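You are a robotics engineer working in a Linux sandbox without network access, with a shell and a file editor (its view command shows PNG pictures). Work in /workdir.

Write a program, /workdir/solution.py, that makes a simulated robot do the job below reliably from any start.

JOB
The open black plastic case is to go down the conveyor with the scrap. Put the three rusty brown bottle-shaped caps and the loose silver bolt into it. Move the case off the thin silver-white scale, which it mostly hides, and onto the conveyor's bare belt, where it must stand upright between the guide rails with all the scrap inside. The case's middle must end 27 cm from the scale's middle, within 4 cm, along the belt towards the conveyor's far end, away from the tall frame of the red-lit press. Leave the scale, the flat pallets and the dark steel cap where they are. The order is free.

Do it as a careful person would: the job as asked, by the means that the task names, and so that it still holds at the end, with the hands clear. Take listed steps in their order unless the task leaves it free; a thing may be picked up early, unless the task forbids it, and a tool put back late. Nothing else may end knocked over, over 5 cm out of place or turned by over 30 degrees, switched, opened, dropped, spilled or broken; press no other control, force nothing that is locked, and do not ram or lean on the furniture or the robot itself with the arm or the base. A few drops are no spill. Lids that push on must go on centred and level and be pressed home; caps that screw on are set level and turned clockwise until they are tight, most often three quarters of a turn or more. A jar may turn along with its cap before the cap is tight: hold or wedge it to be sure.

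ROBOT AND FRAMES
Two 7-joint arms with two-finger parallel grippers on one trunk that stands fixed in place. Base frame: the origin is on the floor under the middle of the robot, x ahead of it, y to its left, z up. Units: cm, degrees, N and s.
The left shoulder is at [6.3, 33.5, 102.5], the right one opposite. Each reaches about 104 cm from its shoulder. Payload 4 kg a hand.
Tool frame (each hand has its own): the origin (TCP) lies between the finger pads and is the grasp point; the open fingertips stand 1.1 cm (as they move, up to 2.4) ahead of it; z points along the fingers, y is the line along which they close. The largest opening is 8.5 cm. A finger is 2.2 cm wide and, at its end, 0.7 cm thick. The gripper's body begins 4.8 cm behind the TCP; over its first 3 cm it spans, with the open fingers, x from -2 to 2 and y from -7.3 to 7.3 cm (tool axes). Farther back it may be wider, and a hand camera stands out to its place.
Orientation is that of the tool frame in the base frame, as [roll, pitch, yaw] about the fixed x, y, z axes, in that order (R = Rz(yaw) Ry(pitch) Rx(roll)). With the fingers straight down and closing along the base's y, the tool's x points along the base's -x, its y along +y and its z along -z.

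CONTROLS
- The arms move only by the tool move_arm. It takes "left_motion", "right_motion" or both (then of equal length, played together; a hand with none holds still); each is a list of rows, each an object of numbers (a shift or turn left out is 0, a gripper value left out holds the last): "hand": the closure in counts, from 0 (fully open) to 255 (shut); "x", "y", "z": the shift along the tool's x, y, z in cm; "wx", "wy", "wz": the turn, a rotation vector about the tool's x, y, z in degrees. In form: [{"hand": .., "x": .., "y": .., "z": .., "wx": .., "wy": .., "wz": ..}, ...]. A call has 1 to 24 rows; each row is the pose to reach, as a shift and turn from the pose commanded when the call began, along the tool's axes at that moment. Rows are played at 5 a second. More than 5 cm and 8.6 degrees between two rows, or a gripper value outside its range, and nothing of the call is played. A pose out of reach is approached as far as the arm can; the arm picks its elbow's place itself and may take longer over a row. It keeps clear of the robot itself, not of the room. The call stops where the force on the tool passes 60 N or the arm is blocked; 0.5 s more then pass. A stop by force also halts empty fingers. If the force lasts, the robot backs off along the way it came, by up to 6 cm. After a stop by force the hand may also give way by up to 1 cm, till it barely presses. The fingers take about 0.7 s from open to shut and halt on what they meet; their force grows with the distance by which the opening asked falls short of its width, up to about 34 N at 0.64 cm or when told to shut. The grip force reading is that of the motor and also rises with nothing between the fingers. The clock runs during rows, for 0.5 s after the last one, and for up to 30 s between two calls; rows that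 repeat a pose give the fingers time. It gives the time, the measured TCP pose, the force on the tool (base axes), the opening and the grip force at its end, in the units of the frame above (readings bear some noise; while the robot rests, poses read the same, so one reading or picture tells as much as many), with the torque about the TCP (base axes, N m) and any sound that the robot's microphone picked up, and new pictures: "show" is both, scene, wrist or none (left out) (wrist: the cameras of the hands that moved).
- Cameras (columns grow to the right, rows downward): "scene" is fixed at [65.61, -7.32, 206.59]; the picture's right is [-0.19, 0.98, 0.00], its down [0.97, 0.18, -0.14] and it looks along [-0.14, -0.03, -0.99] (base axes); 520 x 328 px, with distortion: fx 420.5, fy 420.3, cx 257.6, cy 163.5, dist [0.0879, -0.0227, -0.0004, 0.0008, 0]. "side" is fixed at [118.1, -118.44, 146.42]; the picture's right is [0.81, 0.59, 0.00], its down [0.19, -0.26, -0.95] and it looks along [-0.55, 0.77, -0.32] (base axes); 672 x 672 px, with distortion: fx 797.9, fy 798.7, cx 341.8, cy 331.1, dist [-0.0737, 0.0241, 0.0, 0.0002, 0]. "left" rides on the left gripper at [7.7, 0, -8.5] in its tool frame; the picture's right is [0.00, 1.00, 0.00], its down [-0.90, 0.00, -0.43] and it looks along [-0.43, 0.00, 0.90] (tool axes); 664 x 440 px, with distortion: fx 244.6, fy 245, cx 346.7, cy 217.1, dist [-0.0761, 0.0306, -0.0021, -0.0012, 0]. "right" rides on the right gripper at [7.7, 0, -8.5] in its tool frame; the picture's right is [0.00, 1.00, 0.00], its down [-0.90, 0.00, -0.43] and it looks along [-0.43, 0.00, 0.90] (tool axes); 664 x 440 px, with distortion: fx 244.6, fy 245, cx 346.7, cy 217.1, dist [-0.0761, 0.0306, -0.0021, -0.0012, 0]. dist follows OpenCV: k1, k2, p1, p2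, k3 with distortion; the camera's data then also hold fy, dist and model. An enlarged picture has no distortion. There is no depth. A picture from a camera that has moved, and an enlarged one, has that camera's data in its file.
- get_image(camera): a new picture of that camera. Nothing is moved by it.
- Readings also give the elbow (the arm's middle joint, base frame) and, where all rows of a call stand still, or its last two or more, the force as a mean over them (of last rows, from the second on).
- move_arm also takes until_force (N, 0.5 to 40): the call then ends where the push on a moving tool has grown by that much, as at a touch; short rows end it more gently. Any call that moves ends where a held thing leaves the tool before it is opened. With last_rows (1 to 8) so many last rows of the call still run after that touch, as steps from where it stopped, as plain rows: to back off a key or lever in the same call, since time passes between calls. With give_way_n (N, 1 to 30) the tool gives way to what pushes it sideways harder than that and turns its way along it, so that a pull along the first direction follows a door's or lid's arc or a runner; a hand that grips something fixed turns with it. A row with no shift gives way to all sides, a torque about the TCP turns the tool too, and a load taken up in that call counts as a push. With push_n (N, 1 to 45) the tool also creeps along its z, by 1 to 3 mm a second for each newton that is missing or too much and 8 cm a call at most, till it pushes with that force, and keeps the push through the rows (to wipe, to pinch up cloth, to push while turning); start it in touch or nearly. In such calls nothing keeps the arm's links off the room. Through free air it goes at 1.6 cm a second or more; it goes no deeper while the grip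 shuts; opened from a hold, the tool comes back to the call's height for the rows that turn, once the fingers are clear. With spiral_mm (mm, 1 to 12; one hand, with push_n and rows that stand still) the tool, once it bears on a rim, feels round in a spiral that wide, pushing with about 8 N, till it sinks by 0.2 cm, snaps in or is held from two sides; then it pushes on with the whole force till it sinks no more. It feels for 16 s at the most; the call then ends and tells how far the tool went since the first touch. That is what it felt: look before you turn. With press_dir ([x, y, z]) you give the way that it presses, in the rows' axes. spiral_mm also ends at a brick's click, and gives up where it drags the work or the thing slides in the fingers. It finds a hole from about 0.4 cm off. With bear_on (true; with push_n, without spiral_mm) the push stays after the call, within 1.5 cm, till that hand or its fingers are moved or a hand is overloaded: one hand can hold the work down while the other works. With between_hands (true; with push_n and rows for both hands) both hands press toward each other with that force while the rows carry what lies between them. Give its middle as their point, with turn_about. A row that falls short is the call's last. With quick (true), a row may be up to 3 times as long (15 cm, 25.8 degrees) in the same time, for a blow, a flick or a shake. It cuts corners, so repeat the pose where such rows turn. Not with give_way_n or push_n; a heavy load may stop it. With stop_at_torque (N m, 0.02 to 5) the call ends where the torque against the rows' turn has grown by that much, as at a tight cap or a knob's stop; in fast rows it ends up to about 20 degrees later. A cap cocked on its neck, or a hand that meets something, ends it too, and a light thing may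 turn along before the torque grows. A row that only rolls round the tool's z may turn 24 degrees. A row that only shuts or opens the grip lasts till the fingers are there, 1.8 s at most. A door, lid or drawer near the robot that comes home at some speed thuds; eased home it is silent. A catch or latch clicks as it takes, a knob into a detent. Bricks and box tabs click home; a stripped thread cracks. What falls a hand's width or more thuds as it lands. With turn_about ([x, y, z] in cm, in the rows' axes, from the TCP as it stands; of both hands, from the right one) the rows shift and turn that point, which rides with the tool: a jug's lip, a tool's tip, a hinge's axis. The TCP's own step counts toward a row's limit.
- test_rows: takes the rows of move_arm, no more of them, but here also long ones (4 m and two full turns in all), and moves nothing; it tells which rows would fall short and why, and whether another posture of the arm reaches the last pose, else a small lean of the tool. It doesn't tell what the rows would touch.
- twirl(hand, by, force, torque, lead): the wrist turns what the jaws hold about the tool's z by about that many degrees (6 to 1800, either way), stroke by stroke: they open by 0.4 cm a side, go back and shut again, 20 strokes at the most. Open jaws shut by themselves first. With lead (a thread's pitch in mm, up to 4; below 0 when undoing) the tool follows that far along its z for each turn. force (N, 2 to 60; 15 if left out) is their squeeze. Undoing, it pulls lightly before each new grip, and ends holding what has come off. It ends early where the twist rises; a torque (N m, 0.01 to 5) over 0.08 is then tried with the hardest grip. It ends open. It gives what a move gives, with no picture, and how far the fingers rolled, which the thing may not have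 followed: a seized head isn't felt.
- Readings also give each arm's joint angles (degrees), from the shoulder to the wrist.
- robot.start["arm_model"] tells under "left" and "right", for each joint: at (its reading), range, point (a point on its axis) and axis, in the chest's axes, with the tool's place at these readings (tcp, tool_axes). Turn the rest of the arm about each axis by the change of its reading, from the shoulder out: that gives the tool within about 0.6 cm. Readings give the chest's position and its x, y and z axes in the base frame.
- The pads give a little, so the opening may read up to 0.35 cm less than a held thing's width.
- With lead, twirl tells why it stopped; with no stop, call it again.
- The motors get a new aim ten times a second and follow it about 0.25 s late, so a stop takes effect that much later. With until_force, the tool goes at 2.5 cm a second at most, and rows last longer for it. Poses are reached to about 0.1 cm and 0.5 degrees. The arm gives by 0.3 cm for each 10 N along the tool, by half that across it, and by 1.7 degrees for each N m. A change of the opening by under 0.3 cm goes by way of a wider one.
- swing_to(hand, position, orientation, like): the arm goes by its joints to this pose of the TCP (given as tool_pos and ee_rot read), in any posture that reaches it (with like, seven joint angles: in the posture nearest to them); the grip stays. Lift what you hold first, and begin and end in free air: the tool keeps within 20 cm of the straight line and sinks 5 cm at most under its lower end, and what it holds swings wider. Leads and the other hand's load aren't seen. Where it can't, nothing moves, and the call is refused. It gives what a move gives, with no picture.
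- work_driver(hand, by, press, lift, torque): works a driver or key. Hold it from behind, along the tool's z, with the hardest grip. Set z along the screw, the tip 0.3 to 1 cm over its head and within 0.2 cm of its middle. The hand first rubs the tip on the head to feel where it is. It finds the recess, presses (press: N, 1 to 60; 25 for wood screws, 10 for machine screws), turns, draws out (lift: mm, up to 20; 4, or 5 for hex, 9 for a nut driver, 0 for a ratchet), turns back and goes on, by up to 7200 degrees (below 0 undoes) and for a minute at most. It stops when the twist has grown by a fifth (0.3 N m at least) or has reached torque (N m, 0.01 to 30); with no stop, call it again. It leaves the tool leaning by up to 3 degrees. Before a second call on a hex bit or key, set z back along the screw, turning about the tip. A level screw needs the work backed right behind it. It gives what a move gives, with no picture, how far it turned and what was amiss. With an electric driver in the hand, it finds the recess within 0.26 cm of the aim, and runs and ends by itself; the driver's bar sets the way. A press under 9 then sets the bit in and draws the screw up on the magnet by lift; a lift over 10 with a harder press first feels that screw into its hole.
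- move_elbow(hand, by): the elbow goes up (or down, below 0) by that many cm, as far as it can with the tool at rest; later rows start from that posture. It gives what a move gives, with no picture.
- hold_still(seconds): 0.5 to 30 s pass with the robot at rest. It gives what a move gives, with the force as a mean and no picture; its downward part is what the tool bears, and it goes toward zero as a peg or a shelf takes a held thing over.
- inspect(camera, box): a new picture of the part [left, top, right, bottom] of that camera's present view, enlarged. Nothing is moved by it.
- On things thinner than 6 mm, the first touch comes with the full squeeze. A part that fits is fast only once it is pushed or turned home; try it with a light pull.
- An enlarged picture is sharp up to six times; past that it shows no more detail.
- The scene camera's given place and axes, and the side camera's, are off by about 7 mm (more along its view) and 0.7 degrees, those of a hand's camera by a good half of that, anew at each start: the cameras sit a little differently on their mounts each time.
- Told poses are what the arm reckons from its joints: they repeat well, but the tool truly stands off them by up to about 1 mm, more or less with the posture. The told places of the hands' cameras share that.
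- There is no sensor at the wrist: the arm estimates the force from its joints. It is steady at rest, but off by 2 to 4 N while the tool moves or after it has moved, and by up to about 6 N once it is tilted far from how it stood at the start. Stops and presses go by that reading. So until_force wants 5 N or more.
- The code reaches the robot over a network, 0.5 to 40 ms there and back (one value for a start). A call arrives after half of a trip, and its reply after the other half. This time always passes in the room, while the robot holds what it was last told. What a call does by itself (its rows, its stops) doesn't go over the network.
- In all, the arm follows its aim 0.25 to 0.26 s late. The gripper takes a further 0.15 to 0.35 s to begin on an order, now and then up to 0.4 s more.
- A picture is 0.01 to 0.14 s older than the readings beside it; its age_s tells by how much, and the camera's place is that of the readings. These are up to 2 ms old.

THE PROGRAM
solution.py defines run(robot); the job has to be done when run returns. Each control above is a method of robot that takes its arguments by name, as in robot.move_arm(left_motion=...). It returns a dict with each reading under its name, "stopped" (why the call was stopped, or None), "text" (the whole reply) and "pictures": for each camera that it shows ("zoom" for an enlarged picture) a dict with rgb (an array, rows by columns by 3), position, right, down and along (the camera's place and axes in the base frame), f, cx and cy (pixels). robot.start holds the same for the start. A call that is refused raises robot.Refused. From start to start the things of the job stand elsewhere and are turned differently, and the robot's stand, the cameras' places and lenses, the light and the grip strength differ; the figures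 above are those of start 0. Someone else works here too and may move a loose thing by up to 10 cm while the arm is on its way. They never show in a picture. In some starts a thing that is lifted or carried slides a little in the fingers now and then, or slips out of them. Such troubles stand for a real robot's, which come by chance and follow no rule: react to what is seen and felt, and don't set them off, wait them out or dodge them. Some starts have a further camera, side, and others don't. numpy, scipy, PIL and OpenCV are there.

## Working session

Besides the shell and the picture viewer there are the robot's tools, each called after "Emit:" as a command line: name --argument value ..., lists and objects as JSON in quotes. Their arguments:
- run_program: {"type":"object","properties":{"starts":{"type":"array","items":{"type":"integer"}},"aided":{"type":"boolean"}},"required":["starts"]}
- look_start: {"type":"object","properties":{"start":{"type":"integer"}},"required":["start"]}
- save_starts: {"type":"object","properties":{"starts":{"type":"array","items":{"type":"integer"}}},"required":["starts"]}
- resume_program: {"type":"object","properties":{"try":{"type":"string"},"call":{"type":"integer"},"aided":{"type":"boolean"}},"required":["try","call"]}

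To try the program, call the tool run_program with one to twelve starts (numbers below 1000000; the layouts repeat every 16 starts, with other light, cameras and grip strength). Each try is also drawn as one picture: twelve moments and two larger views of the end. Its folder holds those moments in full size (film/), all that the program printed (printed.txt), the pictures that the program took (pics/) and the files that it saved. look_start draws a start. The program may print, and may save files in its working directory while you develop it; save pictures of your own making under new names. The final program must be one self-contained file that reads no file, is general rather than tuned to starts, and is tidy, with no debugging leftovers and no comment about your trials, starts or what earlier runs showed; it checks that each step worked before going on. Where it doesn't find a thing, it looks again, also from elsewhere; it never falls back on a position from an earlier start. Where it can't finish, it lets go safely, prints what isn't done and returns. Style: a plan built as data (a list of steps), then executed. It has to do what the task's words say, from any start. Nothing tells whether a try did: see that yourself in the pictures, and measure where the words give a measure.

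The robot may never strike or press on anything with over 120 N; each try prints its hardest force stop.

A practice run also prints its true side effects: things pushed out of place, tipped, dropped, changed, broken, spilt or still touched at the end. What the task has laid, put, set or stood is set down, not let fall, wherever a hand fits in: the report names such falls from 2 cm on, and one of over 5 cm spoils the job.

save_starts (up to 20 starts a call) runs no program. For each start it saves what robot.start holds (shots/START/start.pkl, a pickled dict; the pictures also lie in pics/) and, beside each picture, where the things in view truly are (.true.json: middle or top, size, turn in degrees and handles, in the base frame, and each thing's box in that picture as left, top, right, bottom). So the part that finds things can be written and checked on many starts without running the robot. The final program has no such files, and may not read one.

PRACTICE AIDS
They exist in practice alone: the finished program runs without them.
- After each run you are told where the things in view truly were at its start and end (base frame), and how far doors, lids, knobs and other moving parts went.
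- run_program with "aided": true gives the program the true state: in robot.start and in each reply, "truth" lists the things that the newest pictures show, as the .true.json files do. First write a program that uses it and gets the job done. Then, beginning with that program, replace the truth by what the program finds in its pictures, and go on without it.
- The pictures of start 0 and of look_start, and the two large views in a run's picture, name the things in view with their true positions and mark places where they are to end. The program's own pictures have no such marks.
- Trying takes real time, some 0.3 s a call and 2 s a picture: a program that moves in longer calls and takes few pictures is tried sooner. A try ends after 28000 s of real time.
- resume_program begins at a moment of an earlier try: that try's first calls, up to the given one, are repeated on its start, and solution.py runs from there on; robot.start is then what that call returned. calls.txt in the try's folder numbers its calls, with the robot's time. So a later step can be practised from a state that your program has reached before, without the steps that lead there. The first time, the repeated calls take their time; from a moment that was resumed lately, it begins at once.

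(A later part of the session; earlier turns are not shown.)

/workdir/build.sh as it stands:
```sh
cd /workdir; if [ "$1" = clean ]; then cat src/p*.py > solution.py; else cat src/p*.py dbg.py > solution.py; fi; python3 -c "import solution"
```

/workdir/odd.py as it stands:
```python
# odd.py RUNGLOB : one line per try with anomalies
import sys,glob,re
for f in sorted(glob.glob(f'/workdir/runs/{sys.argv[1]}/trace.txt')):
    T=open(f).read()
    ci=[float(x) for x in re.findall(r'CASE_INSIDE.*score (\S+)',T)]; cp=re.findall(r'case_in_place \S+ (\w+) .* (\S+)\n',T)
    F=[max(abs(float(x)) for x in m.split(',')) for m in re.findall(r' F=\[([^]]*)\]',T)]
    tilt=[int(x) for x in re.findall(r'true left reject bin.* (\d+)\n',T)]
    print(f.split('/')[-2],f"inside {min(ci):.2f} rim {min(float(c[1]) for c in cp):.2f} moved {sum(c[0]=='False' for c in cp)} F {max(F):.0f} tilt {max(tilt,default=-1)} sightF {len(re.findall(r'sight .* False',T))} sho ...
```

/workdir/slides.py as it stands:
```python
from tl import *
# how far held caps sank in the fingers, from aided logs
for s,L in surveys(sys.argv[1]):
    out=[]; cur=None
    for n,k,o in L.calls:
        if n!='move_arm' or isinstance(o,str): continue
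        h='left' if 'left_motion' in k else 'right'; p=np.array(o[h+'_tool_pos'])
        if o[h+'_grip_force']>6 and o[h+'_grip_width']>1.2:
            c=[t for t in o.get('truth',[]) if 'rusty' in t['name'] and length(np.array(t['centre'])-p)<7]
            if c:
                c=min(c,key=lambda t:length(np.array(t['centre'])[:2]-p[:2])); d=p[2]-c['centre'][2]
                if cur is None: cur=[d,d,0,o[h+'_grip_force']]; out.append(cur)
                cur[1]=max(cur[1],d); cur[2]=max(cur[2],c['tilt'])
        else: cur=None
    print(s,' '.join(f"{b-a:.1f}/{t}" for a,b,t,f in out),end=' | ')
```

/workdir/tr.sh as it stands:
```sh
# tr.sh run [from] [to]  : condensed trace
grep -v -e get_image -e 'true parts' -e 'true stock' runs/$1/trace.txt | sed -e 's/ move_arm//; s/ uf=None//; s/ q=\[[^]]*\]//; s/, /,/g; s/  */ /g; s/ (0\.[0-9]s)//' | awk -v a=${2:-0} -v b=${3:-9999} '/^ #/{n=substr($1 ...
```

Emit:
run_program --starts '[128,140,141,142,143,144,145,146,147,148,149,150]' --aided true

```text
start 128: the program ran to its end; ended at 378 s after 174 calls; force stops 0; side effects: none; picture: runs/018_start128/film.png
truly, at the start (base frame, cm): rusty cap middle [59.9, -37.0, 87.4], turned -58.0 degrees; left reject bin middle [68.3, -19.9, 92.1], turned 0.0 degrees; rusty cap middle [62.8, 40.3, 89.4], turned 75.0 degrees; rusty cap middle [68.8, 24.5, 87.4], turned -128.0 degrees; bolt middle [59.4, 31.9, 84.4], turned 164.0 degrees; side conveyor middle [56.9, 3.7, 45.2], turned 0.0 degrees
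truly, at the end (base frame, cm): rusty cap middle [71.8, 9.5, 87.8], turned 76.0 degrees; left reject bin middle [66.8, 9.5, 90.2], turned 1.0 degrees; rusty cap middle [67.7, 12.5, 87.8], turned 7.0 degrees; rusty cap middle [63.6, 16.4, 87.8], turned -69.0 degrees; bolt middle [63.8, 7.4, 84.8], turned 151.0 degrees; side conveyor middle [56.9, 3.7, 45.2], turned 0.0 degrees; stock steel cap middle [61.3, 61.0, 89.4], turned 0.0 degrees; conveyor pallet middle [67.2, 41.9, 86.2], turned 1.0 degrees; conveyor pallet middle [69.1, -51.2, 86.2], turned 1.0 degrees; conveyor pallet middle [66.8, 60.5, 86.2], turned 1.0 degrees; conveyor pallet middle [69.5, -69.9, 86.2], turned 1.0 degrees; conveyor pallet middle [66.4, 79.2, 86.2], turned 1.0 degrees
truly, parts that move: parts scale tare button slides from 0 (shut) to 2 (open) mm: 1.9 at the start, -0 to 2 on the way, -0 at the end
Looking again: the fingers didn't get hold of the bolt
Looking again: the bolt slipped from the fingers
Done: the case stands at its goal with all the scrap in it.

start 140: the program ran to its end; ended at 332 s after 148 calls; force stops 0; side effects: none; picture: runs/018_start140/film.png
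truly, at the start (base frame, cm): rusty cap middle [57.9, -35.9, 87.4], turned 82.0 degrees; left reject bin middle [68.4, -19.9, 92.1], turned 0.0 degrees; rusty cap middle [59.3, 41.9, 89.4], turned 123.0 degrees; rusty cap middle [68.2, 23.7, 87.4], turned 5.0 degrees; bolt middle [66.3, 11.4, 84.4], turned -176.0 degrees; side conveyor middle [56.9, 3.7, 45.2], turned 0.0 degrees
truly, at the end (base frame, cm): rusty cap middle [72.1, 9.6, 87.8], turned -97.0 degrees; left reject bin middle [66.9, 9.5, 90.2], turned 2.0 degrees; rusty cap middle [65.2, 7.2, 87.8], turned 107.0 degrees; rusty cap middle [66.8, 16.4, 87.8], turned 23.0 degrees; bolt middle [62.7, 14.3, 84.8], turned -59.0 degrees; side conveyor middle [56.9, 3.7, 45.2], turned 0.0 degrees; stock steel cap middle [61.4, 61.0, 89.4], turned 0.0 degrees; conveyor pallet middle [67.3, 41.9, 86.2], turned 1.0 degrees; conveyor pallet middle [69.3, -51.2, 86.2], turned 1.0 degrees; conveyor pallet middle [66.9, 60.5, 86.2], turned 1.0 degrees; conveyor pallet middle [69.7, -69.9, 86.2], turned 1.0 degrees; conveyor pallet middle [66.5, 79.2, 86.2], turned 1.0 degrees
truly, parts that move: parts scale tare button slides from 0 (shut) to 2 (open) mm: 1.9 at the start, -0 to 2 on the way, -0 at the end
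Looking again: the fingers didn't get hold of the bolt
Done: the case stands at its goal with all the scrap in it.

start 141: the program ran to its end; ended at 284 s after 124 calls; force stops 0; side effects: none; picture: runs/018_start141/film.png
truly, at the start (base frame, cm): rusty cap middle [60.5, -50.4, 87.4], turned 167.0 degrees; left reject bin middle [65.5, -31.9, 92.1], turned 0.0 degrees; rusty cap middle [68.9, 33.6, 89.4], turned -61.0 degrees; rusty cap middle [57.9, -3.9, 87.4], turned 95.0 degrees; bolt middle [73.4, -3.0, 84.4], turned 100.0 degrees; side conveyor middle [56.9, -11.3, 45.2], turned 0.0 degrees; parts scale middle [65.5, -29.0, 84.4], turned 180.0 degrees
truly, at the end (base frame, cm): rusty cap middle [61.7, -1.4, 87.8], turned -58.0 degrees; left reject bin middle [64.6, -2.4, 90.2], turned 1.0 degrees; rusty cap middle [68.6, -6.5, 87.8], turned -151.0 degrees; rusty cap middle [62.3, 4.5, 87.8], turned 50.0 degrees; bolt middle [61.9, -7.4, 84.8], turned 46.0 degrees; side conveyor middle [56.9, -11.3, 45.2], turned 0.0 degrees; stock steel cap middle [58.5, 49.1, 89.4], turned 0.0 degrees; conveyor pallet middle [64.0, 48.6, 86.2], turned 1.0 degrees; conveyor pallet middle [66.3, -63.2, 86.2], turned 1.0 degrees; conveyor pallet middle [63.6, 67.2, 86.2], turned 1.0 degrees; conveyor pallet middle [64.4, 29.9, 86.2], turned 1.0 degrees; parts scale middle [65.5, -29.0, 84.4], turned 180.0 degrees; parts scale tare button middle [60.0, -20.4, 85.4], slid to -0.0 (shut 0.0, open 0.2)
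truly, parts that move: parts scale tare button slides from 0 (shut) to 2 (open) mm: 1.9 at the start, -0 to 2 on the way, -0 at the end
Done: the case stands at its goal with all the scrap in it.

start 142: the program ran to its end; ended at 321 s after 147 calls; force stops 0; side effects: none; picture: runs/018_start142/film.png
truly, at the start (base frame, cm): rusty cap middle [69.4, -45.4, 87.4], turned -91.0 degrees; left reject bin middle [65.5, -29.4, 92.1], turned 0.0 degrees; rusty cap middle [71.8, 32.4, 89.4], turned 64.0 degrees; rusty cap middle [57.6, -2.3, 87.4], turned -162.0 degrees; bolt middle [61.2, -7.3, 84.4], turned 10.0 degrees; side conveyor middle [56.9, -1.3, 45.2], turned 0.0 degrees
truly, at the end (base frame, cm): rusty cap middle [69.1, 6.1, 87.8], turned -121.0 degrees; left reject bin middle [65.1, 0.0, 90.2], turned 1.0 degrees; rusty cap middle [69.2, -4.0, 87.8], turned -30.0 degrees; rusty cap middle [61.9, 3.9, 87.8], turned 175.0 degrees; bolt middle [62.4, -3.0, 84.8], turned 45.0 degrees; side conveyor middle [56.9, -1.3, 45.2], turned 0.0 degrees; stock steel cap middle [58.5, 51.6, 89.4], turned 0.0 degrees; conveyor pallet middle [64.0, 51.1, 86.2], turned 1.0 degrees; conveyor pallet middle [66.3, -60.7, 86.2], turned 1.0 degrees; conveyor pallet middle [64.4, 32.4, 86.2], turned 1.0 degrees; conveyor pallet middle [63.6, 69.7, 86.2], turned 1.0 degrees; parts scale middle [65.5, -26.5, 84.4], turned 180.0 degrees; parts scale tare button middle [60.0, -17.9, 85.4], slid to -0.0 (shut 0.0, open 0.2); conveyor pallet middle [66.7, -79.3, 86.2], turned 1.0 degrees
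truly, parts that move: parts scale tare button slides from 0 (shut) to 2 (open) mm: 1.9 at the start, -0 to 2 on the way, -0 at the end
Looking again: the bolt slipped from the fingers
Done: the case stands at its goal with all the scrap in it.

start 143: the program ran to its end; ended at 275 s after 125 calls; force stops 0; side effects: none; picture: runs/018_start143/film.png
truly, at the start (base frame, cm): rusty cap middle [57.3, -48.7, 87.4], turned 72.0 degrees; left reject bin middle [65.5, -28.7, 92.1], turned 0.0 degrees; rusty cap middle [59.8, 36.2, 89.4], turned 59.0 degrees; rusty cap middle [57.1, 1.7, 87.4], turned 83.0 degrees; bolt middle [60.3, 19.1, 84.4], turned 57.0 degrees; side conveyor middle [56.9, -1.3, 45.2], turned 0.0 degrees
truly, at the end (base frame, cm): rusty cap middle [65.9, 6.8, 87.8], turned 106.0 degrees; left reject bin middle [65.0, 0.8, 90.2], turned 1.0 degrees; rusty cap middle [69.0, -3.2, 87.8], turned 64.0 degrees; rusty cap middle [62.1, -1.3, 87.8], turned 117.0 degrees; bolt middle [60.9, 5.8, 84.8], turned 120.0 degrees; side conveyor middle [56.9, -1.3, 45.2], turned 0.0 degrees; stock steel cap middle [58.5, 52.2, 89.4], turned 0.0 degrees; conveyor pallet middle [64.0, 51.7, 86.2], turned 1.0 degrees; conveyor pallet middle [66.3, -60.1, 86.2], turned 1.0 degrees; conveyor pallet middle [64.4, 33.1, 86.2], turned 1.0 degrees; conveyor pallet middle [63.6, 70.3, 86.2], turned 1.0 degrees; parts scale middle [65.5, -25.8, 84.4], turned 180.0 degrees; parts scale tare button middle [60.0, -17.2, 85.4], slid to -0.0 (shut 0.0, open 0.2); conveyor pallet middle [66.7, -78.7, 86.2], turned 1.0 degrees
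truly, parts that move: parts scale tare button slides from 0 (shut) to 2 (open) mm: 1.9 at the start, -0 to 2 on the way, -0 at the end
Done: the case stands at its goal with all the scrap in it.

start 144: the program ran to its end; ended at 283 s after 124 calls; force stops 0; side effects: none; picture: runs/018_start144/film.png
truly, at the start (base frame, cm): rusty cap middle [59.9, -37.0, 87.4], turned -58.0 degrees; left reject bin middle [68.3, -19.9, 92.1], turned 0.0 degrees; rusty cap middle [62.8, 40.3, 89.4], turned 75.0 degrees; rusty cap middle [68.8, 24.5, 87.4], turned -128.0 degrees; bolt middle [59.4, 31.9, 84.4], turned 164.0 degrees; side conveyor middle [56.9, 3.7, 45.2], turned 0.0 degrees
truly, at the end (base frame, cm): rusty cap middle [71.9, 9.6, 87.8], turned -114.0 degrees; left reject bin middle [66.8, 9.5, 90.2], turned 1.0 degrees; rusty cap middle [67.8, 12.3, 87.8], turned 31.0 degrees; rusty cap middle [63.7, 16.4, 87.8], turned -70.0 degrees; bolt middle [63.8, 7.5, 84.8], turned 150.0 degrees; side conveyor middle [56.9, 3.7, 45.2], turned 0.0 degrees; stock steel cap middle [61.3, 61.0, 89.4], turned 0.0 degrees; conveyor pallet middle [69.1, -51.2, 86.2], turned 1.0 degrees; conveyor pallet middle [67.2, 41.9, 86.2], turned 1.0 degrees; conveyor pallet middle [66.8, 60.5, 86.2], turned 1.0 degrees; conveyor pallet middle [69.5, -69.9, 86.2], turned 1.0 degrees; conveyor pallet middle [66.4, 79.2, 86.2], turned 1.0 degrees
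truly, parts that move: parts scale tare button slides from 0 (shut) to 2 (open) mm: 1.9 at the start, -0 to 2 on the way, -0 at the end
Done: the case stands at its goal with all the scrap in it.

start 145: the program ran to its end; ended at 281 s after 123 calls; force stops 0; side effects: none; picture: runs/018_start145/film.png
truly, at the start (base frame, cm): rusty cap middle [62.9, -36.6, 87.4], turned -61.0 degrees; left reject bin middle [65.5, -20.3, 92.1], turned 0.0 degrees; rusty cap middle [60.6, 45.5, 89.4], turned 156.0 degrees; rusty cap middle [64.1, 26.1, 87.4], turned -177.0 degrees; bolt middle [60.0, 5.8, 84.4], turned -164.0 degrees; side conveyor middle [56.9, -1.3, 45.2], turned 0.0 degrees
truly, at the end (base frame, cm): rusty cap middle [64.1, 14.9, 87.8], turned -62.0 degrees; left reject bin middle [65.1, 9.0, 90.2], turned 1.0 degrees; rusty cap middle [71.9, 12.0, 87.8], turned -159.0 degrees; rusty cap middle [67.3, 3.9, 87.8], turned -162.0 degrees; bolt middle [62.2, 5.9, 84.8], turned -135.0 degrees; side conveyor middle [56.9, -1.3, 45.2], turned 0.0 degrees; stock steel cap middle [58.5, 60.7, 89.4], turned 0.0 degrees; conveyor pallet middle [64.4, 41.6, 86.2], turned 1.0 degrees; conveyor pallet middle [66.3, -51.6, 86.2], turned 1.0 degrees; conveyor pallet middle [64.0, 60.2, 86.2], turned 1.0 degrees; conveyor pallet middle [66.7, -70.2, 86.2], turned 1.0 degrees; conveyor pallet middle [63.6, 78.8, 86.2], turned 1.0 degrees
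truly, parts that move: parts scale tare button slides from 0 (shut) to 2 (open) mm: 1.9 at the start, -0 to 2 on the way, -0 at the end
Done: the case stands at its goal with all the scrap in it.

start 146: the program ran to its end; ended at 293 s after 125 calls; force stops 0; side effects: none; picture: runs/018_start146/film.png
truly, at the start (base frame, cm): rusty cap middle [57.9, -39.5, 87.4], turned -14.0 degrees; left reject bin middle [65.5, -21.8, 92.1], turned 0.0 degrees; rusty cap middle [72.8, 38.9, 89.4], turned 6.0 degrees; rusty cap middle [65.0, 14.0, 87.4], turned -171.0 degrees; bolt middle [59.4, 25.2, 84.4], turned 167.0 degrees; side conveyor middle [56.9, -1.3, 45.2], turned 0.0 degrees
truly, at the end (base frame, cm): rusty cap middle [68.4, 7.7, 87.8], turned 10.0 degrees; left reject bin middle [65.2, 7.5, 90.2], turned 1.0 degrees; rusty cap middle [72.2, 10.7, 87.8], turned -9.0 degrees; rusty cap middle [64.5, 3.6, 87.8], turned 101.0 degrees; bolt middle [63.1, 14.4, 84.8], turned -134.0 degrees; side conveyor middle [56.9, -1.3, 45.2], turned 0.0 degrees; stock steel cap middle [58.5, 59.1, 89.4], turned 0.0 degrees; conveyor pallet middle [66.3, -53.1, 86.2], turned 1.0 degrees; conveyor pallet middle [64.4, 40.0, 86.2], turned 1.0 degrees; conveyor pallet middle [64.0, 58.6, 86.2], turned 1.0 degrees; conveyor pallet middle [66.7, -71.8, 86.2], turned 1.0 degrees; conveyor pallet middle [63.6, 77.3, 86.2], turned 1.0 degrees; parts scale middle [65.5, -18.9, 84.4], turned 180.0 degrees
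truly, parts that move: parts scale tare button slides from 0 (shut) to 2 (open) mm: 1.9 at the start, -0 to 2 on the way, -0 at the end
Done: the case stands at its goal with all the scrap in it.

start 147: the program ran to its end; ended at 330 s after 143 calls; force stops 0; side effects: none; picture: runs/018_start147/film.png
truly, at the start (base frame, cm): rusty cap middle [58.6, -35.8, 87.4], turned -162.0 degrees; left reject bin middle [65.5, -16.4, 92.1], turned 0.0 degrees; rusty cap middle [72.5, 46.5, 89.4], turned -105.0 degrees; rusty cap middle [74.3, 13.2, 87.4], turned 42.0 degrees; bolt middle [53.6, -2.1, 84.4], turned -92.0 degrees; side conveyor middle [56.9, 3.7, 45.2], turned 0.0 degrees
truly, at the end (base frame, cm): rusty cap middle [64.1, 13.0, 87.8], turned -147.0 degrees; left reject bin middle [65.1, 12.9, 90.2], turned 2.0 degrees; rusty cap middle [72.1, 16.0, 87.8], turned -143.0 degrees; rusty cap middle [62.0, 19.8, 87.8], turned 117.0 degrees; bolt middle [60.0, 10.7, 84.8], turned -63.0 degrees; side conveyor middle [56.9, 3.7, 45.2], turned 0.0 degrees; stock steel cap middle [58.5, 64.5, 89.4], turned 0.0 degrees; conveyor pallet middle [64.4, 45.4, 86.2], turned 1.0 degrees; conveyor pallet middle [66.3, -47.7, 86.2], turned 1.0 degrees; conveyor pallet middle [64.0, 64.0, 86.2], turned 1.0 degrees; conveyor pallet middle [66.7, -66.4, 86.2], turned 1.0 degrees
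truly, parts that move: parts scale tare button slides from 0 (shut) to 2 (open) mm: 1.9 at the start, -0 to 2 on the way, -0 at the end
Done: the case stands at its goal with all the scrap in it.

start 148: the program ran to its end; ended at 296 s after 124 calls; force stops 0; side effects: none; picture: runs/018_start148/film.png
truly, at the start (base frame, cm): rusty cap middle [72.7, -40.9, 87.4], turned 42.0 degrees; left reject bin middle [65.5, -22.6, 92.1], turned 0.0 degrees; rusty cap middle [66.0, 35.0, 89.4], turned 10.0 degrees; rusty cap middle [68.6, -3.4, 87.4], turned 81.0 degrees; bolt middle [67.1, 9.9, 84.4], turned 128.0 degrees; side conveyor middle [56.9, -1.3, 45.2], turned 0.0 degrees
truly, at the end (base frame, cm): rusty cap middle [68.0, 6.9, 87.8], turned 42.0 degrees; left reject bin middle [64.8, 6.7, 90.2], turned 2.0 degrees; rusty cap middle [71.9, 9.8, 87.8], turned 59.0 degrees; rusty cap middle [60.6, 12.8, 87.8], turned -114.0 degrees; bolt middle [66.1, 1.5, 84.8], turned 121.0 degrees; side conveyor middle [56.9, -1.3, 45.2], turned 0.0 degrees; stock steel cap middle [58.5, 58.3, 89.4], turned 0.0 degrees; conveyor pallet middle [66.3, -53.9, 86.2], turned 1.0 degrees; conveyor pallet middle [64.0, 57.8, 86.2], turned 1.0 degrees; conveyor pallet middle [64.4, 39.2, 86.2], turned 1.0 degrees; conveyor pallet middle [66.7, -72.6, 86.2], turned 1.0 degrees; conveyor pallet middle [63.6, 76.5, 86.2], turned 1.0 degrees; parts scale middle [65.5, -19.7, 84.4], turned 180.0 degrees
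truly, parts that move: parts scale tare button slides from 0 (shut) to 2 (open) mm: 1.9 at the start, -0 to 2 on the way, -0 at the end
Done: the case stands at its goal with all the scrap in it.

start 149: the program ran to its end; ended at 313 s after 143 calls; force stops 0; side effects: none; picture: runs/018_start149/film.png
truly, at the start (base frame, cm): rusty cap middle [57.9, -50.5, 87.4], turned -131.0 degrees; left reject bin middle [65.5, -33.3, 92.1], turned 0.0 degrees; rusty cap middle [57.4, 26.8, 89.4], turned -78.0 degrees; rusty cap middle [69.4, 2.9, 87.4], turned -96.0 degrees; bolt middle [56.0, -6.5, 84.4], turned 147.0 degrees; side conveyor middle [56.9, -6.3, 45.2], turned 0.0 degrees
truly, at the end (base frame, cm): rusty cap middle [60.4, -5.3, 87.8], turned -137.0 degrees; left reject bin middle [65.1, -4.1, 90.2], turned 1.0 degrees; rusty cap middle [68.1, 0.0, 87.8], turned -33.0 degrees; rusty cap middle [64.3, -8.3, 87.8], turned -152.0 degrees; bolt middle [60.8, 1.7, 84.7], turned 139.0 degrees; side conveyor middle [56.9, -6.3, 45.2], turned 0.0 degrees; stock steel cap middle [58.5, 47.7, 89.4], turned 0.0 degrees; conveyor pallet middle [64.0, 47.2, 86.2], turned 1.0 degrees; conveyor pallet middle [63.6, 65.8, 86.2], turned 1.0 degrees; conveyor pallet middle [66.3, -64.6, 86.2], turned 1.0 degrees; parts scale middle [65.5, -30.4, 84.4], turned 180.0 degrees; conveyor pallet middle [64.4, 28.5, 86.2], turned 1.0 degrees; parts scale tare button middle [60.0, -21.8, 85.4], slid to -0.0 (shut 0.0, open 0.2)
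truly, parts that move: parts scale tare button slides from 0 (shut) to 2 (open) mm: 1.9 at the start, -0 to 2 on the way, -0 at the end
Looking again: the bolt slipped from the fingers
Done: the case stands at its goal with all the scrap in it.

start 150: the program ran to its end; ended at 325 s after 142 calls; force stops 0; side effects: none; picture: runs/018_start150/film.png
truly, at the start (base frame, cm): rusty cap middle [76.0, -42.3, 87.4], turned 29.0 degrees; left reject bin middle [70.5, -23.3, 92.1], turned 0.0 degrees; rusty cap middle [70.0, 34.2, 89.4], turned 176.0 degrees; rusty cap middle [77.7, 22.4, 87.4], turned -102.0 degrees; bolt middle [62.0, 7.1, 84.4], turned 77.0 degrees; side conveyor middle [61.9, -1.3, 45.2], turned 0.0 degrees
truly, at the end (base frame, cm): rusty cap middle [74.0, 12.2, 87.8], turned 14.0 degrees; left reject bin middle [70.0, 6.1, 90.2], turned 1.0 degrees; rusty cap middle [68.0, 4.1, 87.8], turned -153.0 degrees; rusty cap middle [73.2, 1.1, 87.8], turned -101.0 degrees; bolt middle [68.0, 13.1, 84.8], turned 90.0 degrees; side conveyor middle [61.9, -1.3, 45.2], turned 0.0 degrees; stock steel cap middle [63.5, 57.7, 89.4], turned 0.0 degrees; conveyor pallet middle [69.0, 57.2, 86.2], turned 1.0 degrees; conveyor pallet middle [71.3, -54.6, 86.2], turned 1.0 degrees; conveyor pallet middle [69.4, 38.6, 86.2], turned 1.0 degrees; conveyor pallet middle [71.7, -73.2, 86.2], turned 1.0 degrees; conveyor pallet middle [68.6, 75.8, 86.2], turned 1.0 degrees; parts scale middle [70.5, -20.4, 84.4], turned 180.0 degrees
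truly, parts that move: parts scale tare button slides from 0 (shut) to 2 (open) mm: 1.9 at the start, -0 to 2 on the way, -0 at the end
Looking again: the fingers didn't get hold of the bolt
Done: the case stands at its goal with all the scrap in it.
```

```bash
cd /workdir && rm -rf runs/018*/pics; python3 odd.py '018*'; python3 slides.py '018*'; echo; cat sb.sh; for s in 128 140 150; do echo == $s; sh sb.sh 018_start$s 12 3 170 | head -40; done
```

```text
018_start128 inside 0.81 rim 0.46 moved 0 F 8 tilt 2 sightF 0 short 0 ['1.00', '1.00', '1.00', '1.00']
018_start140 inside 0.80 rim 0.56 moved 0 F 9 tilt 2 sightF 0 short 0 ['1.00', '1.00']
018_start141 inside 0.77 rim 0.51 moved 0 F 10 tilt 1 sightF 0 short 0 ['0.99', '0.99']
018_start142 inside 0.78 rim 0.71 moved 0 F 7 tilt 1 sightF 0 short 0 ['1.00', '0.99']
018_start143 inside 0.76 rim 0.69 moved 0 F 9 tilt 1 sightF 0 short 0 ['1.00', '0.99']
018_start144 inside 0.83 rim 0.55 moved 0 F 9 tilt 2 sightF 0 short 0 ['1.00', '1.00']
018_start145 inside 0.72 rim 0.49 moved 0 F 7 tilt 1 sightF 0 short 0 ['1.00', '1.00']
018_start146 inside 0.79 rim 0.73 moved 0 F 8 tilt 2 sightF 0 short 0 ['1.00', '0.99']
018_start147 inside 0.74 rim 0.33 moved 1 F 10 tilt 1 sightF 0 short 0 ['1.00', '0.02']
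018_start148 inside 0.77 rim 0.75 moved 0 F 9 tilt 1 sightF 0 short 0 ['0.99', '1.00']
018_start149 inside 0.82 rim 0.74 moved 0 F 8 tilt 1 sightF 0 short 0 ['0.99', '0.99']
018_start150 inside 0.77 rim 0.57 moved 0 F 6 tilt 1 sightF 0 short 0 ['1.00', '0.99']
128 0.1/0 0.0/1 0.1/1 | 140 0.0/1 0.0/0 0.0/2 | 141 0.0/0 0.1/3 0.1/3 | 142 0.1/1 0.1/1 0.0/2 | 143 0.0/0 0.1/1 1.4/3 | 144 0.0/1 0.1/1 0.0/0 | 145 0.1/4 0.0/2 0.1/1 | 146 0.1/1 0.0/3 0.5/4 | 147 0.1/17 0.0/2 0.6/2 | 148 0.0/3 0.2/4 0.0/1 | 149 0.0/1 0.1/1 0.1/4 | 150 0.0/0 0.0/0 0.0/1 | 
# sb.sh run before after : context round the setbacks
sh tr.sh $1 0 9999 ${4:-135} | grep -v -e sightings -e find_stowed | sed 's/STOP stopped in/STOP/; s/ t=[0-9.]*//; s/(.* hand): the force on.*/touch/' | grep -B${2:-6} -A${3:-0} '>> Look'
== 128
 #54 left rows=7 p=[60.58,31.66,103.82] F=[0.4,-1.2,0.0] w=8.53/0.0 
 sight True bolt_[59.4 31.9 83.5]165
 #56 left rows=2 p=[60.56,31.82,103.84] F=[0.9,-1.8,0.5] w=2.58/0.1 
 #57 left rows=12 uf=7.0 p=[60.56,31.74,97.92] F=[0.6,-1.9,1.4] w=2.58/0.0 
 #58 left rows=11 uf=7.0 p=[60.56,31.67,92.67] F=[1.1,-0.9,0.5] w=2.55/0.1 
 sight True bolt_[59.4 31.9 83.5]165
 reach_for left [ 60.55 31.68 86.15 345.2 0. 0. ] open 2.6 cost 2.65
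 #60 left rows=17 uf=7.0 p=[60.51,31.67,86.2] F=[1.2,-0.7,0.8] w=2.58/0.1 
 true bolt [65.9,29.4,84.4] 164.0 0
 #61 left rows=2 p=[60.51,31.67,86.19] F=[1.0,-0.7,0.5] w=0.0/18.0 
 #62 left rows=2 p=[60.51,31.67,86.19] F=[0.9,-0.9,0.6] w=2.58/0.1 
 #63 left rows=8 p=[60.58,31.67,94.15] F=[0.8,-0.4,-0.5] w=2.58/0.1 
>> Looking again: the fingers didn't get hold of the bolt
 #64 left rows=2 p=[60.58,31.67,94.15] F=[0.8,-0.3,-0.2] w=3.81/0.1 
 #65 left rows=5 p=[60.56,31.69,103.8] F=[1.4,-1.7,0.0] w=3.81/0.0 
 #66 left rows=2 p=[60.58,31.68,103.79] F=[1.3,-1.9,0.0] w=8.53/0.2 
--
 #79 left rows=8 p=[65.76,29.67,103.73] F=[0.5,-1.7,-0.4] w=8.53/0.1 
 sight True bolt_[65.8 29.5 83.5]165
 #81 left rows=2 p=[65.76,29.69,103.69] F=[0.2,-1.0,0.0] w=3.64/0.1 
 #82 left rows=12 uf=7.0 p=[65.84,29.54,98.01] F=[1.8,-1.2,0.4] w=3.64/0.0 
 #83 left rows=11 uf=7.0 p=[65.7,29.42,92.53] F=[1.4,-2.1,-0.7] w=3.64/0.1 
 sight True bolt_[66. 29.3 83.5]165
 reach_for left [ 66.03 29.28 86.15 345.2 0. 0. ] open 3.6 cost 1.07
 #85 left rows=16 uf=7.0 p=[66.11,29.31,86.17] F=[1.7,-0.3,0.5] w=3.64/0.1 
 #86 left rows=2 p=[66.09,29.3,86.22] F=[1.2,-0.3,1.3] w=0.95/22.0 
 true bolt [65.9,29.4,84.4] 164.0 1
 #87 left rows=4 p=[66.03,29.24,89.66] F=[1.0,-1.2,-0.5] w=0.82/2.0 
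 true bolt [65.7,29.1,84.9] 161.0 16
>> Looking again: the bolt slipped from the fingers
 #88 left rows=2 p=[66.03,29.24,89.65] F=[0.9,-1.1,-0.5] w=2.01/0.1 
 true bolt [65.4,28.9,84.4] 159.0 0
 #89 left rows=8 p=[66.06,29.25,103.78] F=[0.7,-1.3,0.0] w=2.01/0.0 
== 140
 #15 left rows=6 p=[55.1,48.89,115.41] F=[-1.8,-0.1,-2.0] w=8.52/0.1 
 #16 right rows=17 p=[65.65,11.39,103.63] F=[2.1,-1.3,0.7] w=8.52/0.1 
 sight True bolt_[66.3 11.4 83.5]5
 #18 right rows=2 p=[65.57,11.4,103.61] F=[1.3,-0.2,1.1] w=3.65/0.1 
 #19 right rows=22 uf=7.0 p=[65.84,11.32,92.74] F=[-0.2,-0.4,-0.3] w=3.65/0.1 
 sight True bolt_[66.1 11.4 83.5]5
 reach_for right [65.54 11.37 86.29 5.18 20. 0. ] open 3.6 cost 3.00
 #21 right rows=17 uf=7.0 p=[65.55,11.38,86.32] F=[1.4,-1.5,0.2] w=3.65/0.1 
 true bolt [70.2,6.2,84.4] -168.0 0
 #22 right rows=2 p=[65.55,11.37,86.3] F=[1.5,-1.1,-0.9] w=0.0/19.2 
 #23 right rows=2 p=[65.55,11.37,86.3] F=[1.1,-0.6,-1.1] w=3.6/0.0 
 #24 right rows=8 p=[65.49,11.39,94.31] F=[1.0,0.6,-1.1] w=3.6/0.0 
>> Looking again: the fingers didn't get hold of the bolt
 #25 right rows=2 p=[65.54,11.38,94.35] F=[0.9,0.0,-0.5] w=4.8/0.1 
 #26 right rows=5 p=[65.48,11.42,103.78] F=[1.3,-0.1,-2.9] w=4.8/0.0 
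 #27 right rows=2 p=[65.49,11.42,103.76] F=[-0.3,-0.6,-1.8] w=8.47/0.1 
== 150
 #15 left rows=7 p=[54.98,49.12,115.34] F=[0.9,0.1,0.5] w=8.52/0.1 
 #16 right rows=17 p=[62.32,6.65,103.81] F=[1.6,-0.1,0.8] w=8.52/0.0 
 sight True bolt_[62. 6.9 83.5]77
 #18 right rows=2 p=[62.35,6.64,103.8] F=[0.3,-0.4,0.3] w=3.6/0.0 
 #19 right rows=22 uf=7.0 p=[62.22,6.18,92.92] F=[1.7,0.4,1.3] w=3.6/0.1 
 sight True bolt_[62. 6.9 83.5]81
 reach_for right [62.21 6.26 86.5 81.15 20. 9. ] open 3.6 cost 3.77
 #21 right rows=17 uf=7.0 p=[62.2,6.24,86.61] F=[1.4,-0.5,1.4] w=3.6/0.0 
 true bolt [64.9,12.9,84.4] 78.0 0
 #22 right rows=2 p=[62.21,6.35,86.58] F=[1.9,-0.9,0.7] w=0.0/24.5 
 #23 right rows=2 p=[62.17,6.32,86.56] F=[1.5,0.2,1.1] w=3.6/0.2 
 #24 right rows=8 p=[62.23,6.25,94.51] F=[-1.0,-0.6,0.1] w=3.6/0.0 
>> Looking again: the fingers didn't get hold of the bolt
 #25 right rows=2 p=[62.23,6.25,94.51] F=[-1.0,-0.4,0.2] w=4.8/0.0 
 #26 right rows=5 p=[62.29,6.27,103.78] F=[-0.3,-1.3,0.2] w=4.8/0.1 
 #27 right rows=2 p=[62.28,6.28,103.78] F=[-0.3,-1.2,0.3] w=8.48/0.1 
```

```bash
cd /workdir && sh tr.sh 018_start147 0 999 150 | grep -v -e sightings -e best_case | sed 's/ t=[0-9.]*//' | awk 'NR>10' | grep -n -e 'true rusty' -e make_plan -e reach_for -e SCALE -e case_in -e 'true left' -e take_stock | cut -c1-200
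```

```text
6: locate SCALE_END [ 65.55 -13.42 83.5 ] 0.2 score 1.00
8: take_stock (1.0s) loose ['cap|[ 58.6 -35.8 83.5]-36','cap|[74.4 13.3 83.5]-111','cap|[72.7 46.6 85.5]157','bolt_[53.6 -2.2 83.5]93'] stowed [] others
9: make_plan (10.7s) [('stow','cap|[74.4 13.3 83.5]-111'),('move case',None),('stow','bolt_[53.6 -2.2 83.5]93'),('move case',None),('stow','cap|[ 58.6 -
16: reach_for right [74.05 13.02 87.09 31.22 34. 0. ] open 6.6 cost 2.73
19: true rusty cap [74.3,13.3,87.4] 42.0 0
21: true rusty cap [74.3,13.2,91.0] 42.0 0
23: true rusty cap [62.7,-9.5,109.0] 116.0 0
24: case_in_place False [-0.18 -0.36 0. ] 0.33
26: true rusty cap [60.2,-15.5,114.4] 12.0 17
30: true rusty cap [62.6,-9.4,108.9] 116.0 0
32: true rusty cap [62.6,-9.4,100.1] 116.0 0
34: true rusty cap [62.6,-9.5,91.1] 115.0 0
36: true rusty cap [62.6,-9.4,89.6] 115.0 0
50: case_in_place True [-0.2 0.42 0. ] 0.85
54: true left reject bin [65.7,-16.4,92.1] 0.0 0
55: true rusty cap [62.8,-9.4,89.6] 115.0 0
57: true left reject bin [65.6,-16.4,93.9] 0.0 1
58: true rusty cap [62.8,-9.4,91.5] 115.0 1
60: true left reject bin [65.3,1.3,95.7] 0.0 1
61: true rusty cap [62.3,8.2,93.3] 116.0 1
63: true left reject bin [64.8,21.9,95.9] 1.0 1
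64: true rusty cap [61.8,28.8,93.5] 116.0 1
66: true left reject bin [64.8,21.9,90.2] 1.0 0
67: true rusty cap [61.9,28.9,87.8] 116.0 0
69: true rusty cap [61.8,28.8,87.8] 116.0 0
80: reach_for left [ 54.06 -1.95 85.77 3.22 -14. 0. ] open 8.5 cost 5.76
88: case_in_place True [ 0.04 -0.01 0. ] 0.46
107: case_in_place True [0.04 0.03 0. ] 0.81
112: true left reject bin [64.7,21.8,91.9] 1.0 1
113: true rusty cap [61.7,28.7,89.6] 116.0 1
116: true left reject bin [65.1,12.9,94.0] 1.0 1
117: true rusty cap [62.1,19.8,91.6] 116.0 1
120: true left reject bin [65.1,12.9,90.2] 2.0 0
121: true rusty cap [62.0,19.8,87.8] 117.0 0
136: reach_for right [ 58.41 -35.95 87.16 31.22 18. 0. ] open 6.6 cost 2.20
140: true rusty cap [58.6,-35.8,90.9] -162.0 0
142: true rusty cap [64.2,-9.3,94.8] -156.0 0
144: true rusty cap [64.0,12.9,106.9] -146.0 2
145: case_in_place True [0.05 0.04 0. ] 0.79
147: true rusty cap [64.0,12.9,98.0] -146.0 1
149: true rusty cap [64.1,12.9,89.3] -147.0 0
151: true rusty cap [64.1,13.0,87.8] -147.0 0
167: reach_for (1.1s) left [72.42 46.52 89.18 31.22 10. 0. ] open 6.6 cost 0.60
171: true rusty cap [72.5,46.6,92.9] -106.0 1
173: true rusty cap [72.2,16.0,106.5] -142.0 2
174: case_in_place True [-0.06 0.05 0. ] 0.76
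176: true rusty cap [72.2,16.0,97.5] -143.0 1
178: true rusty cap [72.2,16.0,88.7] -143.0 1
180: true rusty cap [72.1,16.0,87.8] -143.0 0
197: locate SCALE_TOP [ 65.47 -13.79 83.5 ] -0.3 score 0.02
198: take_stock loose [] stowed ['cap|[61.8 19.8 83.9]17','cap|[64.1 12.9 83.9]47','cap|[72. 16.1 83.9]2','bolt_[60.1 10.8 83.9]121'] others ['cap|[58.5 6
199: make_plan []
```

View /workdir/runs/018_start147/film.png

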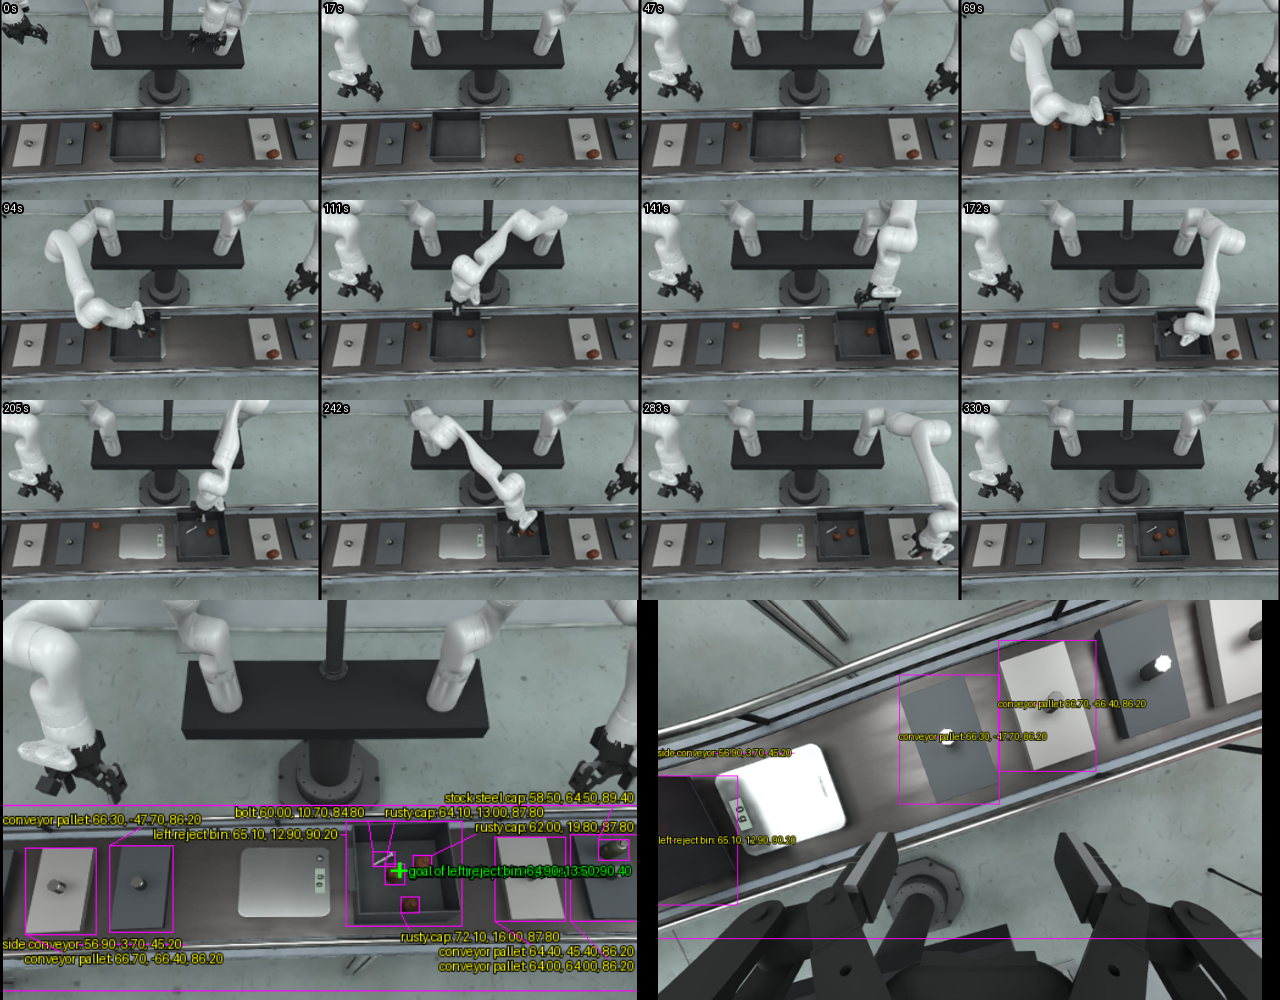

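```bash
cd /workdir && grep take_stock runs/018_start147/trace.txt | sed 's/.*others/others/'; grep -n get_image runs/018_start147/trace.txt | tail -5; cat show.py; sh build.sh; cat fault.py >> solution.py; echo "_KIND='case'" >> solution.py
```

```text
others ['cap|[58.6 64.5 85.5]49'] pallets [[64.4, 45.4], [66.3, -47.6], [64.1, 64.0]]
others ['cap|[58.5 64.5 85.5]95'] pallets [[64.4, 45.5], [64.0, 64.0], [66.3, -47.6]]
244:    #131 get_image {'camera': 'left'}
249:    #133 get_image {'camera': 'left'}
255:    #136 get_image {'camera': 'right'}
258:    #139 get_image {'camera': 'left'}
261:    #142 get_image {'camera': 'right'}
from tl import *
L=Log(sys.argv[1]); ns=[int(a) for a in sys.argv[2:]]
sheet([bgr(L.view(n)) for n in ns],2 if len(ns)>1 else 1,labels=ns)
```

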